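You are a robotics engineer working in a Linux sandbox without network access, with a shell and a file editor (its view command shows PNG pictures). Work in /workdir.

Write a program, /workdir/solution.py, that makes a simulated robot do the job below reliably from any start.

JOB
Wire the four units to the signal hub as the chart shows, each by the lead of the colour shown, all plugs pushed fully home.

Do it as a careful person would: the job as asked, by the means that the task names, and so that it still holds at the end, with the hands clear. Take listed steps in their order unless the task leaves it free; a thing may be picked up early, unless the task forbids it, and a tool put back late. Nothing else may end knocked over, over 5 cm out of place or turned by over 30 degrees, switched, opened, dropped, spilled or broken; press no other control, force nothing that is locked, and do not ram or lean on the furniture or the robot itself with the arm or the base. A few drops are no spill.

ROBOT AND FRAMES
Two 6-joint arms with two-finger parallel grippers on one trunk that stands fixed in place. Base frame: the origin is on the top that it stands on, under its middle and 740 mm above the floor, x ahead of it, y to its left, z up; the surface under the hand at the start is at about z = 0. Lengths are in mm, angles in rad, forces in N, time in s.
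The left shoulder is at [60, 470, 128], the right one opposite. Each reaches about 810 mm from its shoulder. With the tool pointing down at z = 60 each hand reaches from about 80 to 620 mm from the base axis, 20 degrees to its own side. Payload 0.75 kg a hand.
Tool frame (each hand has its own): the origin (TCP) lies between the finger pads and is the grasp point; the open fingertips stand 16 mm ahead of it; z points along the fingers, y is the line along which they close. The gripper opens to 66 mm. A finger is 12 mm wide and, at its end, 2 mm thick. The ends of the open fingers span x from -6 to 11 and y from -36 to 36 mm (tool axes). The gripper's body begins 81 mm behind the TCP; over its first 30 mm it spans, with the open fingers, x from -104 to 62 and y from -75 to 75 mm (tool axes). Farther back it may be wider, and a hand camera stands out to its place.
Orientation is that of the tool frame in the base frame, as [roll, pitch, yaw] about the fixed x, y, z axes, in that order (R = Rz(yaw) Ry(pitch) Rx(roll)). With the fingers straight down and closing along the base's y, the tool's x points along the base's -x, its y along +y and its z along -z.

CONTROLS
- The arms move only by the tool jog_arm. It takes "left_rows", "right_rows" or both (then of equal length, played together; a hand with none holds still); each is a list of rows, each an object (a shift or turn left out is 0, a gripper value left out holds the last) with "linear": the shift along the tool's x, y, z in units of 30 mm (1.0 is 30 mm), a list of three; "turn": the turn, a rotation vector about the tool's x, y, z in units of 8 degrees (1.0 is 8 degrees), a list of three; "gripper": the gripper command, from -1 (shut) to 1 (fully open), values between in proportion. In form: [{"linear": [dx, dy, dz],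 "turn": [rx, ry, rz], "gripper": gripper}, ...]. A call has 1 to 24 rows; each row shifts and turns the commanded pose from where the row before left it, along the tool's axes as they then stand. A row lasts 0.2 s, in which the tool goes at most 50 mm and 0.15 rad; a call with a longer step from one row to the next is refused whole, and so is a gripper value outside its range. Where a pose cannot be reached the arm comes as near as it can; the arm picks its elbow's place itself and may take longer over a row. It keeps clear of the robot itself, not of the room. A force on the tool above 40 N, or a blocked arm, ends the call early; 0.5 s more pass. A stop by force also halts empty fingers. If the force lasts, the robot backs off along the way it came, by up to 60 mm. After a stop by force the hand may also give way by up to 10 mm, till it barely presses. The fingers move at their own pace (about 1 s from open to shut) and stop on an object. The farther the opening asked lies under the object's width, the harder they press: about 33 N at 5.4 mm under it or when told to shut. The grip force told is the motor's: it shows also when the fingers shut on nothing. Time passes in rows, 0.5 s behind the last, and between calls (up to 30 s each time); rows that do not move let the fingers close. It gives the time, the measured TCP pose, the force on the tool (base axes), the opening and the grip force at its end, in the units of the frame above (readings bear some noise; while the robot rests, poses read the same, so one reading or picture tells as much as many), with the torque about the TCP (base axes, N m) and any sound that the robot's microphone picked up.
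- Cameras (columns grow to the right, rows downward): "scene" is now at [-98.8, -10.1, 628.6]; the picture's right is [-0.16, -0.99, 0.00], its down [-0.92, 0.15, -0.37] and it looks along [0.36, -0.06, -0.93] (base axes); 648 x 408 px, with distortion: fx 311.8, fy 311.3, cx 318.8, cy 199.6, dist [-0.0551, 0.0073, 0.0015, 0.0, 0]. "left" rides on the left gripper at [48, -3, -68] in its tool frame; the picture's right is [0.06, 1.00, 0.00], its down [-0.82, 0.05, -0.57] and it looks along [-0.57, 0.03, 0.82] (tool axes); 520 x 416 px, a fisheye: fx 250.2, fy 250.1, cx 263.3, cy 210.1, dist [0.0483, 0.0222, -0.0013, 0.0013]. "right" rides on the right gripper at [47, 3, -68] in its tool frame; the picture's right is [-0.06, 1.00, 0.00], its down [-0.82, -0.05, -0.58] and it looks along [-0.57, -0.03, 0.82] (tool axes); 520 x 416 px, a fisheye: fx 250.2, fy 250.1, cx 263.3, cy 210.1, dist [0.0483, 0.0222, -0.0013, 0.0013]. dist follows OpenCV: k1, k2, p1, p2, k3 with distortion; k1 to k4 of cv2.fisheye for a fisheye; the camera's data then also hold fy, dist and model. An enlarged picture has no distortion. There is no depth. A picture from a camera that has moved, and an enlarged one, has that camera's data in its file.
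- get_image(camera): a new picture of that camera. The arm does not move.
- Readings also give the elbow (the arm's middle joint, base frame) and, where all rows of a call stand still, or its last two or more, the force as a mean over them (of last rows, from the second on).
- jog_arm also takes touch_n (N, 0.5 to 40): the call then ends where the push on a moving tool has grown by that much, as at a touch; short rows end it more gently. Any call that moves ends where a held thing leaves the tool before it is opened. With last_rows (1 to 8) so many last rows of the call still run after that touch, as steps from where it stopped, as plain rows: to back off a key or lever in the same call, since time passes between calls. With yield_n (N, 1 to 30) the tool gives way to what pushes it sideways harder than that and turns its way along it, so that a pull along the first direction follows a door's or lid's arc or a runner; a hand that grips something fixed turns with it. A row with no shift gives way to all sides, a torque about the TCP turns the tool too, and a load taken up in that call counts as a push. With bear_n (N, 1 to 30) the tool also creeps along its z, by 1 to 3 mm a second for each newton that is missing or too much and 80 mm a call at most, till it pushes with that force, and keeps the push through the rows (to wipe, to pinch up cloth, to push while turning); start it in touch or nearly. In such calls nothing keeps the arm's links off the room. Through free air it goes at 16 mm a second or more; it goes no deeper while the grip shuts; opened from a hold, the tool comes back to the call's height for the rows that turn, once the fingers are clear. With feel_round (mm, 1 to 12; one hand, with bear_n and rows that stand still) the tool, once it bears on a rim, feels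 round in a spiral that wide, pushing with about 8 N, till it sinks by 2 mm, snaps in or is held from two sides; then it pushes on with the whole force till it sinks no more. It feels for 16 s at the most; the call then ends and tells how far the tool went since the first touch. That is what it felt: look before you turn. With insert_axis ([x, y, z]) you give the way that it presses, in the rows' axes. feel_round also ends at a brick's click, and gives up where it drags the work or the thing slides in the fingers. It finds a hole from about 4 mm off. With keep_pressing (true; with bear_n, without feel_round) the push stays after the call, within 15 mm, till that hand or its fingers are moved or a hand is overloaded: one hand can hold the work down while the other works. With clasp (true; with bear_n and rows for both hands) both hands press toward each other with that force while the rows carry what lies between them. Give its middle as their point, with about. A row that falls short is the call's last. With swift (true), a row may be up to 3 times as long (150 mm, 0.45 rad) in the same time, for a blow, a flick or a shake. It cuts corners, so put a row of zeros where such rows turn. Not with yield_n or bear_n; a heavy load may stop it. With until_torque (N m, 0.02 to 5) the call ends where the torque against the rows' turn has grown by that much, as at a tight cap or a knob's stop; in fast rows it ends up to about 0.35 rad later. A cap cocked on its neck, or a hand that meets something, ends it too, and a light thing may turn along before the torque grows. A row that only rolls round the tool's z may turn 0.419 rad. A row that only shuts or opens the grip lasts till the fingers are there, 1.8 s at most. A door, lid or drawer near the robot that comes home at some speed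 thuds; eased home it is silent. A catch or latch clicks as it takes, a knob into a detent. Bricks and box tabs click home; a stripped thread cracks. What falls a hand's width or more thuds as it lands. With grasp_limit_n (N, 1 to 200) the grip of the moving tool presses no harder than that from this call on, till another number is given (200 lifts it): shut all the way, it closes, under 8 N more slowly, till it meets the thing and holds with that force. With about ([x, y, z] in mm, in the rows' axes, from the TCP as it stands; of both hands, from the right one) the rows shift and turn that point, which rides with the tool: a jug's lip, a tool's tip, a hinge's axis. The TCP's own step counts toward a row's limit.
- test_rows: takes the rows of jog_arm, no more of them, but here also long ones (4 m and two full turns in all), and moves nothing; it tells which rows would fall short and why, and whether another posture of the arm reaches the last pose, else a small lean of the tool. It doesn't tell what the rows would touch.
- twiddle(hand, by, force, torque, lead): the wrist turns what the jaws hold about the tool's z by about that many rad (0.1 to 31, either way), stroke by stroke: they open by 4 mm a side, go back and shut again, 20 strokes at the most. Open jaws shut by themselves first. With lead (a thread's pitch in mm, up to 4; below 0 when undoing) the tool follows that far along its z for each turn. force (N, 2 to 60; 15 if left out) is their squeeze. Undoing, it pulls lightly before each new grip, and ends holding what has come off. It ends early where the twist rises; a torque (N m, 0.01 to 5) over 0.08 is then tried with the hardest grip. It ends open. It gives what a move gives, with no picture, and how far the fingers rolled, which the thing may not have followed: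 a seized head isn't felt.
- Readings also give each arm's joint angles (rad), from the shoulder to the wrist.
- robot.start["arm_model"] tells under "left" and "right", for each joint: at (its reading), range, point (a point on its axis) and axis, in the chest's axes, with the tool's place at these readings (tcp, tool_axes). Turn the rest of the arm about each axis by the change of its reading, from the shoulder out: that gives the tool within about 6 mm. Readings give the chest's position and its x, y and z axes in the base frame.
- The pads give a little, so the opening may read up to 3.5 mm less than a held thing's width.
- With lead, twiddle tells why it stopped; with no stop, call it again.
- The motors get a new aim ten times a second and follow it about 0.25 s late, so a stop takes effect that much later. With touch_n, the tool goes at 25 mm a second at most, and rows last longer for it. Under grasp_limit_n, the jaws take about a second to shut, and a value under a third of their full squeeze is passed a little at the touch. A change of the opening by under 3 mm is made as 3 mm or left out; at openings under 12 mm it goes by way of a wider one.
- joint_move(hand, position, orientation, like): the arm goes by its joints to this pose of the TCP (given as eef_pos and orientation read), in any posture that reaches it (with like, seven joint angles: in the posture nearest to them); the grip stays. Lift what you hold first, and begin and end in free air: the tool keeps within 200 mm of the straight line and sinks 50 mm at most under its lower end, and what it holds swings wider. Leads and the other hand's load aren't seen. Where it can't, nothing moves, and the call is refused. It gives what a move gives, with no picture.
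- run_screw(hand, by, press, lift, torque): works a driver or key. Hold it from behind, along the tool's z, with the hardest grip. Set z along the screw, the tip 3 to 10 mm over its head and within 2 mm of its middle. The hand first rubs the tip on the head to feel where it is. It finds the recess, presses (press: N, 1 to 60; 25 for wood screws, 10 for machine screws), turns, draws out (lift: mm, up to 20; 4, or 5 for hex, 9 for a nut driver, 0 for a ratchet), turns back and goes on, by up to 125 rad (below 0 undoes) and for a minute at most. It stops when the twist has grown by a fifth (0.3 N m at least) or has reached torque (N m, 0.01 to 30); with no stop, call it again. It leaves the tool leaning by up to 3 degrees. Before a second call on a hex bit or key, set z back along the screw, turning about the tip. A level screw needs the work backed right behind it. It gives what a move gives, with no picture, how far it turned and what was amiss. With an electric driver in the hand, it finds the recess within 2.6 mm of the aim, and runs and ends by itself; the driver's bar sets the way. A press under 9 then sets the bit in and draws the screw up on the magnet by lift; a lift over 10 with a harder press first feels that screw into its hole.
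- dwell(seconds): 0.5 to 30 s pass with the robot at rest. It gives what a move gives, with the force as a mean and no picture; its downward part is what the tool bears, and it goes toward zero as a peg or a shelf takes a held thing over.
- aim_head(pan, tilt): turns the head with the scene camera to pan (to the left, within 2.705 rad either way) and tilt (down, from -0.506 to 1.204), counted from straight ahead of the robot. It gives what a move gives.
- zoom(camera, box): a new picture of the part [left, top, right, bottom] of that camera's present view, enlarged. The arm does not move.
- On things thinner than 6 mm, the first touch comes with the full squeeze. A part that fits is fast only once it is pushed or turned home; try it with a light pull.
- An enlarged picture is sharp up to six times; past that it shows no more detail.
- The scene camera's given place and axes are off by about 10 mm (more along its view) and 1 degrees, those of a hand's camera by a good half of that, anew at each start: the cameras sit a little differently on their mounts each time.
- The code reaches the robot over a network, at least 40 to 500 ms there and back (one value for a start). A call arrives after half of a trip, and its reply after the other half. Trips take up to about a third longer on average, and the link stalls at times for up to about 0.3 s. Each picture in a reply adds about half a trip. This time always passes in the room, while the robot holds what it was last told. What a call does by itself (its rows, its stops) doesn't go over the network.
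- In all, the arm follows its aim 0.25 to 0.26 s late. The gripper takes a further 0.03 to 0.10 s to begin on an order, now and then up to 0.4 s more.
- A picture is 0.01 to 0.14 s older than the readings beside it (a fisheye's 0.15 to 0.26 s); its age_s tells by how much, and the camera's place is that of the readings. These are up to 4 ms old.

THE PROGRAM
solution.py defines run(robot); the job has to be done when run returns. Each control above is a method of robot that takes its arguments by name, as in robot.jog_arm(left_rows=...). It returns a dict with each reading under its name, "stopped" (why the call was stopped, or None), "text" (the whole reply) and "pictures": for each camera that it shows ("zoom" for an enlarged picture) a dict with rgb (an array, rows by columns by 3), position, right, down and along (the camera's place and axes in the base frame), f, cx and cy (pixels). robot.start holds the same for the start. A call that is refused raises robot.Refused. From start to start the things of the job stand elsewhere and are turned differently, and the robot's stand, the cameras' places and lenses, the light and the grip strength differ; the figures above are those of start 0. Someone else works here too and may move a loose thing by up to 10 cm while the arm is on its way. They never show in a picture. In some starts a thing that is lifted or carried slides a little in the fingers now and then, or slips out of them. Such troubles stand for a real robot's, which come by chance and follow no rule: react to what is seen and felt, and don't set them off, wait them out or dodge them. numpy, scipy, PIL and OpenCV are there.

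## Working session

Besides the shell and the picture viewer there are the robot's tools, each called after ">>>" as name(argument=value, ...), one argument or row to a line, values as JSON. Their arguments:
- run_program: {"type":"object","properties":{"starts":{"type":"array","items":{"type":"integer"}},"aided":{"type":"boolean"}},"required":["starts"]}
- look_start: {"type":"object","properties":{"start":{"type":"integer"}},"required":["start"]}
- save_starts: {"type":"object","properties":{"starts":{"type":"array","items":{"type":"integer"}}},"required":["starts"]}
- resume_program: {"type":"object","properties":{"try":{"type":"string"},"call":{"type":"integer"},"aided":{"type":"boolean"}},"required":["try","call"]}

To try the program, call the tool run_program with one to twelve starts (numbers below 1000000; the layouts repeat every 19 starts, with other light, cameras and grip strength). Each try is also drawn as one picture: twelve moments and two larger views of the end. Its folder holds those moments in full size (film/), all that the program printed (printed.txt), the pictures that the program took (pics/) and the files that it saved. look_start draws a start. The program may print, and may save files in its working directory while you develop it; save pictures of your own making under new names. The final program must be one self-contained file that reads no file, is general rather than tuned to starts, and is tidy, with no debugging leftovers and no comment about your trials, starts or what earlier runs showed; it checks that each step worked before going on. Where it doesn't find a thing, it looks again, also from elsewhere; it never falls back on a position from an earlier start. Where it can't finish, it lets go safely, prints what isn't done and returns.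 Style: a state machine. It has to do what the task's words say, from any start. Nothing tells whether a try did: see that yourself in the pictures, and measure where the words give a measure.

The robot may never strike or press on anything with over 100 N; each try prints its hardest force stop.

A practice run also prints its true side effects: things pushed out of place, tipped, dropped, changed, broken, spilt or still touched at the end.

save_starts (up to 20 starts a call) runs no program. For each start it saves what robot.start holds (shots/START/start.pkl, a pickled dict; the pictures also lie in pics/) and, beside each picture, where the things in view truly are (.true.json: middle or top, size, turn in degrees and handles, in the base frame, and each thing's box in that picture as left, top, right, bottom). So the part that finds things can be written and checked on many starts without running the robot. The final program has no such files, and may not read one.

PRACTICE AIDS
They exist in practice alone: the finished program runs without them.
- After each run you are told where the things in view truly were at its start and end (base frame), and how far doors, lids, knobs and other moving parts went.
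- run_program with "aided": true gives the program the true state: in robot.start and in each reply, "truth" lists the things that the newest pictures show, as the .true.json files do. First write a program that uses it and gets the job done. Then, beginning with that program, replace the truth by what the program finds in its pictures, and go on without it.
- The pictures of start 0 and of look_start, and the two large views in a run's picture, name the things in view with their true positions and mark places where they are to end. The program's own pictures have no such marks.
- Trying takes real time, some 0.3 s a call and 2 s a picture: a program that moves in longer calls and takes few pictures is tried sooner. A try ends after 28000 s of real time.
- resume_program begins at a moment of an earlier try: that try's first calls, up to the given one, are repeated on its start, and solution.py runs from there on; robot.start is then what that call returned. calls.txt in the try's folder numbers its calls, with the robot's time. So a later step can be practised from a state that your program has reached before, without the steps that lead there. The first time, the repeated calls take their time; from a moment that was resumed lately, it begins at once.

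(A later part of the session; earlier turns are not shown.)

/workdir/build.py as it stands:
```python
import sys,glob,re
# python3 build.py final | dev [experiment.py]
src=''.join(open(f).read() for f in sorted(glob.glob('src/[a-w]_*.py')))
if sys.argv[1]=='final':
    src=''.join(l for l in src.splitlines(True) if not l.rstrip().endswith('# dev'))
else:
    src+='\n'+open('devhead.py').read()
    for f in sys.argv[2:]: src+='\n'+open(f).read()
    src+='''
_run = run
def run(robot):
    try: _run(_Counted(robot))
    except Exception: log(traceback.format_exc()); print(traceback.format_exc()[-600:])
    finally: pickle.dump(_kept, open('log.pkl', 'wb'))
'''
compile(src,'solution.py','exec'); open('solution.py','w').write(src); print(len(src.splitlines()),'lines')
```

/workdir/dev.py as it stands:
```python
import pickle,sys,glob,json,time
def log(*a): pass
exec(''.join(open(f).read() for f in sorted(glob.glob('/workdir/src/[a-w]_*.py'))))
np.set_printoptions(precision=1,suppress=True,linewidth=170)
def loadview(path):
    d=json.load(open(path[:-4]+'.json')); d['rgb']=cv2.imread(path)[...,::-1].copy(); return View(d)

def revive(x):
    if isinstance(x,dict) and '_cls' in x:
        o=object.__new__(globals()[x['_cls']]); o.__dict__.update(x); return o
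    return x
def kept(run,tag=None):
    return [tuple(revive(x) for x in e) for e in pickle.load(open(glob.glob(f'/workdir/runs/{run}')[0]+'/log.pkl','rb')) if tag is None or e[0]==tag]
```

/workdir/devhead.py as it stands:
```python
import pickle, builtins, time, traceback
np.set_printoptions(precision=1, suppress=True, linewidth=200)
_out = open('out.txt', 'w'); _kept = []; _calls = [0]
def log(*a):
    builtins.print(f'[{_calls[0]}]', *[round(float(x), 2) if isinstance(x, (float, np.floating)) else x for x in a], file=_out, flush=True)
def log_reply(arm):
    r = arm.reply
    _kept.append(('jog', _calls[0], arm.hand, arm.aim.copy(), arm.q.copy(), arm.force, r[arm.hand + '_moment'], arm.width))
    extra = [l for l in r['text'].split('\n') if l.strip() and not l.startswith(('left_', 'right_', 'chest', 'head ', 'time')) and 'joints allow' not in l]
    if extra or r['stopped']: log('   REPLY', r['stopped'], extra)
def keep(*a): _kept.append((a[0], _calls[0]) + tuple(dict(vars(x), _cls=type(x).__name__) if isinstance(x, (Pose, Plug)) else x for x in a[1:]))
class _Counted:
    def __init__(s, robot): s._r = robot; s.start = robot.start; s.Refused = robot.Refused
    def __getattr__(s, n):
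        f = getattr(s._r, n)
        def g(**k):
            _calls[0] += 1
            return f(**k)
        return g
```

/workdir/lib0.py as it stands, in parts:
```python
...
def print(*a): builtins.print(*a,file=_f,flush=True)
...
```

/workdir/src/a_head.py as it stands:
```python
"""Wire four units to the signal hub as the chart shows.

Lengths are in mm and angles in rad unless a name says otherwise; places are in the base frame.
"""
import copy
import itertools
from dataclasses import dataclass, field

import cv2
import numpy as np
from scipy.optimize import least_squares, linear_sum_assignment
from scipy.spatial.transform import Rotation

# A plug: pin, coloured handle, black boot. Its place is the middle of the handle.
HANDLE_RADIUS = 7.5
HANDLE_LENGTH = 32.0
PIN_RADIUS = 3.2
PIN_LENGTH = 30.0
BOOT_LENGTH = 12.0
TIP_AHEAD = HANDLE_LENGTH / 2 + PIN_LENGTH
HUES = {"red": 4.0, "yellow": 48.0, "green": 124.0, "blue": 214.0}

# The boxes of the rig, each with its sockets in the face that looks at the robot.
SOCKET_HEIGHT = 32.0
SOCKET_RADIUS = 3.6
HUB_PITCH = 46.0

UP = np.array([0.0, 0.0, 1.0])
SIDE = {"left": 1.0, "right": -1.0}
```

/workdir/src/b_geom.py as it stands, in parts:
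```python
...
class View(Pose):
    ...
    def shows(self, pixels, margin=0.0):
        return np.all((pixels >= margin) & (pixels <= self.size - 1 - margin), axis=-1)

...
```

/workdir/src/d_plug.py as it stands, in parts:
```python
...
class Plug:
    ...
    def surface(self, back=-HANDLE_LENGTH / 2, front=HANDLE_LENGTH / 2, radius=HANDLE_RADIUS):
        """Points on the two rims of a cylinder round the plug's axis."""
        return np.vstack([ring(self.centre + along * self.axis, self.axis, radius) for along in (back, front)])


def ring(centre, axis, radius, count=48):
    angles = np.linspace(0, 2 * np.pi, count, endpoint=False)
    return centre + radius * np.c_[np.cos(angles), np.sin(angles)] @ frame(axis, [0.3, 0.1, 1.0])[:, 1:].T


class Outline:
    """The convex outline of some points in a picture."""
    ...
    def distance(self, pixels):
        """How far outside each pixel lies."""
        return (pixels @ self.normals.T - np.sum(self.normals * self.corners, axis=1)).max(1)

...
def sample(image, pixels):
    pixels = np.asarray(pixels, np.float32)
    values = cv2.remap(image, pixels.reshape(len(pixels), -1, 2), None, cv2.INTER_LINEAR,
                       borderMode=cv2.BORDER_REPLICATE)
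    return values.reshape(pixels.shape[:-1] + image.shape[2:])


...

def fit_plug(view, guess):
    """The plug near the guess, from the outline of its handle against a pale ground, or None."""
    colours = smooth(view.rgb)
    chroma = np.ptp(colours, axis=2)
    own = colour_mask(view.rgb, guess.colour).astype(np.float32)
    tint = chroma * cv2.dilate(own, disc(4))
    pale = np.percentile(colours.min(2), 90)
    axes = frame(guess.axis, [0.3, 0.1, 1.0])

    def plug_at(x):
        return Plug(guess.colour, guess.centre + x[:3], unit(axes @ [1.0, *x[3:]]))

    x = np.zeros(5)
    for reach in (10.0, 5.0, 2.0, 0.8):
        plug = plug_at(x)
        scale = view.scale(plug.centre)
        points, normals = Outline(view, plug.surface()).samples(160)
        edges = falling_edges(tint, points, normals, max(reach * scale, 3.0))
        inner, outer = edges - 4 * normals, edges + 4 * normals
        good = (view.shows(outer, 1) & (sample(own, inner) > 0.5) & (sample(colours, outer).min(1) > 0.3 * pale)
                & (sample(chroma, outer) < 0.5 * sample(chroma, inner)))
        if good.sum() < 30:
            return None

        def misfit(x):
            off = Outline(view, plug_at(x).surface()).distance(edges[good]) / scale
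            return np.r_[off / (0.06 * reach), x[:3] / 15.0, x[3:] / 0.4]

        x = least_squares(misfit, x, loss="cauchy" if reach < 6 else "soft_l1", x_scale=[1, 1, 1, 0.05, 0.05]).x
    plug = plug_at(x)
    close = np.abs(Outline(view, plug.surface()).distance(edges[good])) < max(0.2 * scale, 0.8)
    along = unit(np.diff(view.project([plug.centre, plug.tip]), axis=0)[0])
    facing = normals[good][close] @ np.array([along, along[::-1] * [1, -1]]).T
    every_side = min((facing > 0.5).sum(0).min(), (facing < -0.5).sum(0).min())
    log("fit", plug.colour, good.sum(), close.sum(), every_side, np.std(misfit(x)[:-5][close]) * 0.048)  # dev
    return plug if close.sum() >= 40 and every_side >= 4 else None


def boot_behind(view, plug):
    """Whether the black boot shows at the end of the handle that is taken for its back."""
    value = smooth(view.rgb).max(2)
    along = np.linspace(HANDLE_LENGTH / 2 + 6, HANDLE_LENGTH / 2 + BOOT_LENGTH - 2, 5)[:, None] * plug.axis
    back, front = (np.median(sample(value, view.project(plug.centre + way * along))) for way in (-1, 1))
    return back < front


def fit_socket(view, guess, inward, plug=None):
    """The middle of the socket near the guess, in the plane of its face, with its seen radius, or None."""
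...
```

```bash
cd /workdir; cat > show.py <<'E'
# python3 show.py run tag[,tag] [calls...]  -> tmp/m.png with guess (green) and fit (magenta)
exec(open('/workdir/dev.py').read())
run,tags=sys.argv[1],sys.argv[2].split(','); calls=[int(a) for a in sys.argv[3:]]
log=lambda *a: print('   ',*[round(float(x),2) if isinstance(x,(float,np.floating)) else x for x in a])
ims=[]
def draw(im,v,pts,c): cv2.polylines(im,[(Outline(v,pts).corners*16).astype(int)],True,c,1,cv2.LINE_AA,4)
for e in kept(run):
    if e[0] not in tags or (calls and e[1] not in calls): continue
    v=e[2]; im=np.ascontiguousarray(np.clip(v.rgb*1.5,0,255).astype(np.uint8))
    if isinstance(e[3],Plug):
        draw(im,v,e[3].surface(),(0,255,0)); p=fit_plug(v,e[3])
        if p: draw(im,v,p.surface(),(255,0,255)); draw(im,v,p.surface(16,TIP_AHEAD,PIN_RADIUS),(255,0,255))
    else:
        draw(im,v,ring(e[3],e[4],SOCKET_RADIUS),(0,255,0)); r=fit_socket(v,e[3],e[4],e[5])
        if r: draw(im,v,ring(r[0],e[4],r[1]),(255,0,255))
        if e[5]: draw(im,v,e[5].surface(16,TIP_AHEAD,PIN_RADIUS),(0,255,255))
    cv2.putText(im,f'{e[0]} {e[1]}',(5,18),0,0.6,(255,255,0),1); ims.append(im)
ims=ims[-8:]; cols=min(len(ims),4 if len(ims)>6 else 3)
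while len(ims)%cols: ims.append(0*ims[0])
M=np.vstack([np.hstack(ims[i:i+cols]) for i in range(0,len(ims),cols)]); s=min(1,1300/M.shape[1],800/M.shape[0])
cv2.imwrite('/workdir/tmp/m.png',cv2.resize(M,None,fx=s,fy=s,interpolation=cv2.INTER_AREA)[...,::-1])
E
grep " fit \|plugs" runs/015_start2/out.txt; python3 show.py 015_start2 lying
```

```text
[105] plugs blue [(1.38, [297.0, -56.0], 129), (1.38, [332.0, -30.0], 129)]
[109] fit blue 96 93 3 0.05
    fit blue 96 93 3 0.05
```

View /workdir/tmp/m.png

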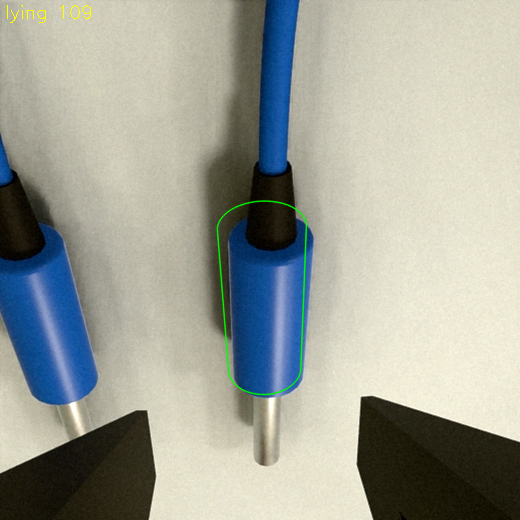

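```bash
cd /workdir; python3 - <<'E'
s=open('src/d_plug.py').read()
s=s.replace('''def fit_plug(view, guess):
    """The plug near the guess, from the outline of its handle against a pale ground, or None."""''','''def fit_plug(view, guess, held=False):
    """The plug near the guess, from the outline of its handle, or None. If held, dark edges may be fingers."""''')
s=s.replace("    pale = np.percentile(colours.min(2), 90)\n","    darkest = (0.3 if held else 0.08) * np.percentile(colours.min(2), 90)\n")
s=s.replace('''        good = (view.shows(outer, 1) & (sample(own, inner) > 0.5) & (sample(colours, outer).min(1) > 0.3 * pale)
                & (sample(chroma, outer) < 0.5 * sample(chroma, inner)))
''','''        boot = Outline(view, plug.surface(-HANDLE_LENGTH / 2 - BOOT_LENGTH, -HANDLE_LENGTH / 2, BOOT_RADIUS))
        good = (view.shows(outer, 1) & (sample(own, inner) > 0.5) & (sample(colours, outer).min(1) > darkest)
                & (sample(chroma, outer) < 0.5 * sample(chroma, inner)) & (boot.distance(points) > 0))
''')
s=s.replace("every_side = min((facing > 0.5).sum(0).min(), (facing < -0.5).sum(0).min())","every_side = min((facing > 0.4).sum(0).min(), (facing < -0.4).sum(0).min())").replace("every_side >= 4","every_side >= 3")
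open('src/d_plug.py','w').write(s)
s=open('src/a_head.py').read()
s=s.replace("BOOT_LENGTH","BOOT_RADIUS = 4.3\nBOOT_LENGTH"); open('src/a_head.py','w').write(s)
E
sed -i 's/plug=fit_plug(view,guess); keep(.held./plug=fit_plug(view,guess,True); keep("held"/' x2.py; sed -i "s/p=fit_plug(v,e\[3\])/p=fit_plug(v,e[3],e[0]=='held')/" show.py; python3 show.py 015_start2 lying; python3 build.py dev x2.py
```

```text
    fit blue 136 134 11 0.05
1038 lines
```

>>> run_program(
  starts=[2],
)

```text
start 2: the program ran to its end; ended at 258 s after 234 calls; force stops 0; side effects: none; picture: runs/016_start2/film.png
truly, at the start (base frame, mm): yellow jack lead middle [97.0, -169.0, 3.0]; yellow jack plug middle [144.0, -15.0, 8.0], turned -14.0 degrees; yellow jack plug middle [184.0, -34.0, 8.0], turned -19.0 degrees; red jack lead middle [242.0, 214.0, 5.0]; red jack plug middle [139.0, 96.0, 7.0], turned -28.0 degrees; red jack plug middle [172.0, 65.0, 7.0], turned -33.0 degrees; blue jack lead middle [361.0, -180.0, 3.0]; blue jack plug middle [283.0, -49.0, 8.0], turned -146.0 degrees; blue jack plug middle [318.0, -23.0, 8.0], turned 176.0 degrees; green jack lead middle [219.0, 211.0, 4.0]; green jack plug middle [280.0, 63.0, 7.0], turned 29.0 degrees; green jack plug middle [320.0, 85.0, 7.0], turned 31.0 degrees; wiring chart middle [600.0, -11.0, 133.0], turned -91.0 degrees
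truly, at the end (base frame, mm): yellow jack lead middle [97.0, -169.0, 3.0]; yellow jack plug middle [144.0, -15.0, 8.0], turned -14.0 degrees; yellow jack plug middle [184.0, -34.0, 8.0], turned -19.0 degrees; red jack lead middle [226.0, 277.0, 10.0]; red jack plug middle [155.0, 111.0, 8.0], turned -18.0 degrees; red jack plug middle [398.0, 225.0, 34.0], turned 88.0 degrees; blue jack lead middle [245.0, -203.0, 9.0]; blue jack plug middle [398.0, -185.0, 34.0], turned 95.0 degrees; blue jack plug middle [314.0, -65.0, 8.0], turned 172.0 degrees; green jack lead middle [220.0, 212.0, 4.0]; green jack plug middle [280.0, 63.0, 8.0], turned 30.0 degrees; green jack plug middle [319.0, 84.0, 8.0], turned 33.0 degrees; output hub middle [300.0, 625.0, 25.0], turned -90.0 degrees; large bearing middle [215.0, 670.0, 5.0], turned 180.0 degrees; lobed disc middle [300.0, 726.0, 9.0], turned -73.0 degrees; three-armed cover middle [421.0, 680.0, 9.0], turned -90.0 degrees
```

```bash
cd /workdir; cut -c1-200 runs/016_start2/out.txt | grep -v "plugs\| fit \| cal \| rig "
```

```text
[109] lying [291.5 -53.    2.5] 127.09 0.85 True was [296.5 -56.5   7.5]
[110] settle 1 [ 0.6 -1.5  0.3]
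[112] lying [292.1 -53.5   3.9] 127.17 1.13 True was [291.5 -53.    2.5]
[113] settle 1 [-0.5 -1.2  1. ]
[117] settle 4 [ 0.8 -0.5  1.5]
[118] grip 13.5
[121] held [ 0.6 -0.  12.8] [-41.9  -0.1  30.5]
[124] settle 2 [ 1.3  1.1 -0.2]
[126] held [ 0.9 -0.1 12.4] [-41.4   0.1  30.6]
[126] socket 72 72 3.76
[126] socket moved [0.  0.5 0.8] 3.76
[127] settle 1 [ 0.2 -0.7  0.7]
[129] held [ 0.9 -0.1 12.3] [-41.3   0.1  30.5]
[129] socket 34 34 3.64
[129] socket moved [ 0.  -0.2  0.4] 3.64
[134] settle 5 [ 0.8 -0.3  0.6]
[135] step 1 [-0.1  1.3  0.9] [-6.1 -5.5  0.9] [-3.8 10.8 -7.8  0.6  2.2 -8.3]
[136] step 4 [ 4.   0.2 -1.3] [-5.7 -6.   1.5] [ -2.3   9.3 -10.2  -1.4   8.8  -6.6]
[137] step 7 [ 6.5  0.2 -0.9] [-6.2 -6.8  0. ] [-2.3  7.  -7.6 -7.4  5.6 -3.2]
[138] step 10 [ 8.4  0.6 -1. ] [-6.5 -5.4  0. ] [-5.4  6.5 -9.7 -8.6 -2.  -1.2]
[139] push 0 [10.8  1.  -0.8] [-8.6 -7.7 -1.6] [-0.2  0.1  0.6]
[140] push 0 [12.7  0.7 -0.8] [-9.8 -9.3 -0.7] [-0.1  0.  -0. ]
[141] push 0 [13.4  0.9 -0.8] [-11.6 -10.3  -0.5] [-0.1  0.  -0.1]
[142] push 4 [16.5  0.9 -0.4] [-8.2 -4.  -0.3] [-0.   0.1 -0.1]
[143] push 4 [18.   0.9 -0.5] [-8.1 -2.8  0.2] [ 0.2 -0.  -0.1]
[144] push 8 [19.1  1.5 -0.6] [-15.2  -8.8  -2.3] [0.  0.3 0.3]
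[145] push 12 [19.1  1.9 -0.5] [-21.  -9.   1.] [-0.   0.2  0.2]
[146] push 16 [19.1  1.7 -0.9] [-22.5 -10.   -0.1] [-0.   0.2  0.1]
[147] push 20 [20.3  2.2 -0.5] [-24.6 -10.2  -1.5] [-0.2  0.1  0.3]
[148] push 24 [21.2  2.5 -0.6] [-28.7 -10.4  -4. ] [-0.1  0.1  0.3]
[149] push 28 [26.2  2.3  0.3] [-27.5  -9.4  -5.4] [ 0.1 -0.4  0.3]
[150] push 28 [31.2  2.5  0.9] [-27.1 -10.   -7.2] [ 0.1 -0.7  0.6]
[151] push 28 [32.3  2.7  1. ] [-27.1  -9.6  -7.8] [ 0.1 -0.7  0.6]
[152] push 32 [33.9  2.9  1.3] [-26.5  -8.8  -9.6] [-0.  -0.8  0.8]
[153]    REPLY None ['heard: snap']
[153] push 32 [35.2  2.6  1.5] [-25.4  -8.1 -10.1] [ 0.  -0.9  0.7]
[155] no fit
[156] relaxed [35.5  1.2  1.6] [-6.3 -6.7 -2.2]
[158] no fit
[158] depth [35.5  1.1  1.5]
[161] held [ 6.9 -0.4 12.7] [-35.   -0.4  31.6]
[161] open depth [31.7  0.7 -1.2]
[164] lying [ 401.8 -184.1   29.4] 0.35 1.47 True was [ 400.3 -184.3   31.9]
[164] after [33.1  0.8 -2.6]
[172] lying [182.8  74.    5.8] -119.1 -2.37 True was [184.   72.5   7.5]
[174] settle 2 [ 0.   0.3 -1. ]
[176] lying [183.   75.1   7.1] -118.5 -3.43 True was [182.8  74.    5.8]
[177] settle 1 [ 0.3 -0.2  1.4]
[178] settle 1 [ 0.9 -0.2  0.2]
[179] grip 13.6
[182] held [-0.4  0.1 11.8] [-43.5   0.4  28. ]
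[184] settle 1 [0.5 0.1 1.1]
[186] held [-1.3  0.1 13.3] [-44.8   0.1  28.4]
[186] socket 53 53 3.75
[186] socket moved [ 0.  -0.1  0.6] 3.75
[187] settle 1 [ 0.9 -0.8  0.9]
[189] held [-1.2  0.1 13.2] [-44.7   0.   28.4]
[189] socket 35 35 3.73
[189] socket moved [-0.   0.2  0.2] 3.73
[199] settle 10 [-1.5  0.5 -1.9]
[200] step 1 [ 0.4 -0.9  0.1] [-5.3  5.1  1.3] [-4.7  7.5 -6.9 -4.7 -1.2 -1.8]
[201] step 4 [ 4.   0.3 -0.7] [-5.7  5.3  0.6] [-2.4  6.5 -6.4 -3.7 -1.4  3.7]
[202] step 7 [ 6.4 -0.1 -0.3] [-6.8  5.8 -0.4] [-1.8  8.2 -8.8 -7.5  1.2  7. ]
[203] step 10 [ 8.3 -0.1 -0.1] [-5.4  5.7 -0.1] [ -5.6  11.1 -13.8  -4.6   3.   -6.2]
[204] push 0 [11.1 -0.4 -0.5] [-7.2  5.6  0.5] [ 0.2 -0.1 -0.3]
[205] push 0 [12.7 -0.7 -0.8] [-11.2   7.6   2.9] [ 0.2 -0.1 -0.2]
[206] push 0 [13.  -0.8 -1.3] [-14.    9.2   2.3] [0.3 0.2 0. ]
[207] push 4 [16.  -1.3 -1.4] [-8.8  4.7 -1.2] [ 0.4  0.2 -0.7]
[208] push 4 [18.3 -1.2 -1.6] [-13.7   7.5  -0.1] [ 0.2  0.3 -0.4]
[209] push 4 [18.7 -1.2 -1.7] [-15.3   8.8  -0.1] [ 0.2  0.4 -0.4]
[210] push 8 [20.1 -1.4 -1.5] [-14.1   5.3   0.5] [ 0.2  0.5 -0.4]
[211] push 12 [20.4 -1.5 -1.4] [-22.1  10.4   1.2] [ 0.1  0.5 -0.3]
[212] push 16 [20.8 -1.6 -1.3] [-28.8  13.4   2.7] [ 0.2  0.5 -0.1]
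[213] push 20 [21.4 -1.8 -1.7] [-31.2  13.4   2. ] [ 0.3  0.5 -0.1]
[214] push 24 [29.9 -1.7  0.6] [-21.8   6.   -7. ] [-0.  -0.5 -0.5]
[215]    REPLY None ['heard: snap']
[215] push 24 [32.  -2.  -0.1] [-32.9  14.3   0.9] [ 0.  -0.1 -0.3]
[216] push 24 [32.1 -2.  -0.1] [-32.   11.9  -0.6] [ 0.  -0.1 -0.3]
[217] push 28 [32.2 -2.  -0.1] [-32.   11.9  -1.6] [ 0.  -0.  -0.2]
[218] push 32 [34.  -2.3  0.2] [-32.4  11.8  -1.6] [ 0.  -0.3 -0.4]
[219] push 32 [34.4 -2.3  0.3] [-32.2  11.3  -2.6] [ 0.  -0.3 -0.4]
[221] held [ 2.9  0.  11.8] [-39.7   0.5  29.2]
[222] relaxed [35.3 -0.8  0.7] [-2.9  3.   1.2]
[224] held [ 3.2  0.  11.8] [-39.5   0.5  28.9]
[224] depth [30.6 -0.3 -1.5]
[227] held [ 3.6 -0.2 11.1] [-38.9   0.   28.7]
[227] open depth [30.  -0.6 -1.6]
[230] lying [398.1 226.   32.8] 0.74 -1.04 True was [396.8 226.   33.6]
[230] after [31.3 -0.2 -0.8]
```

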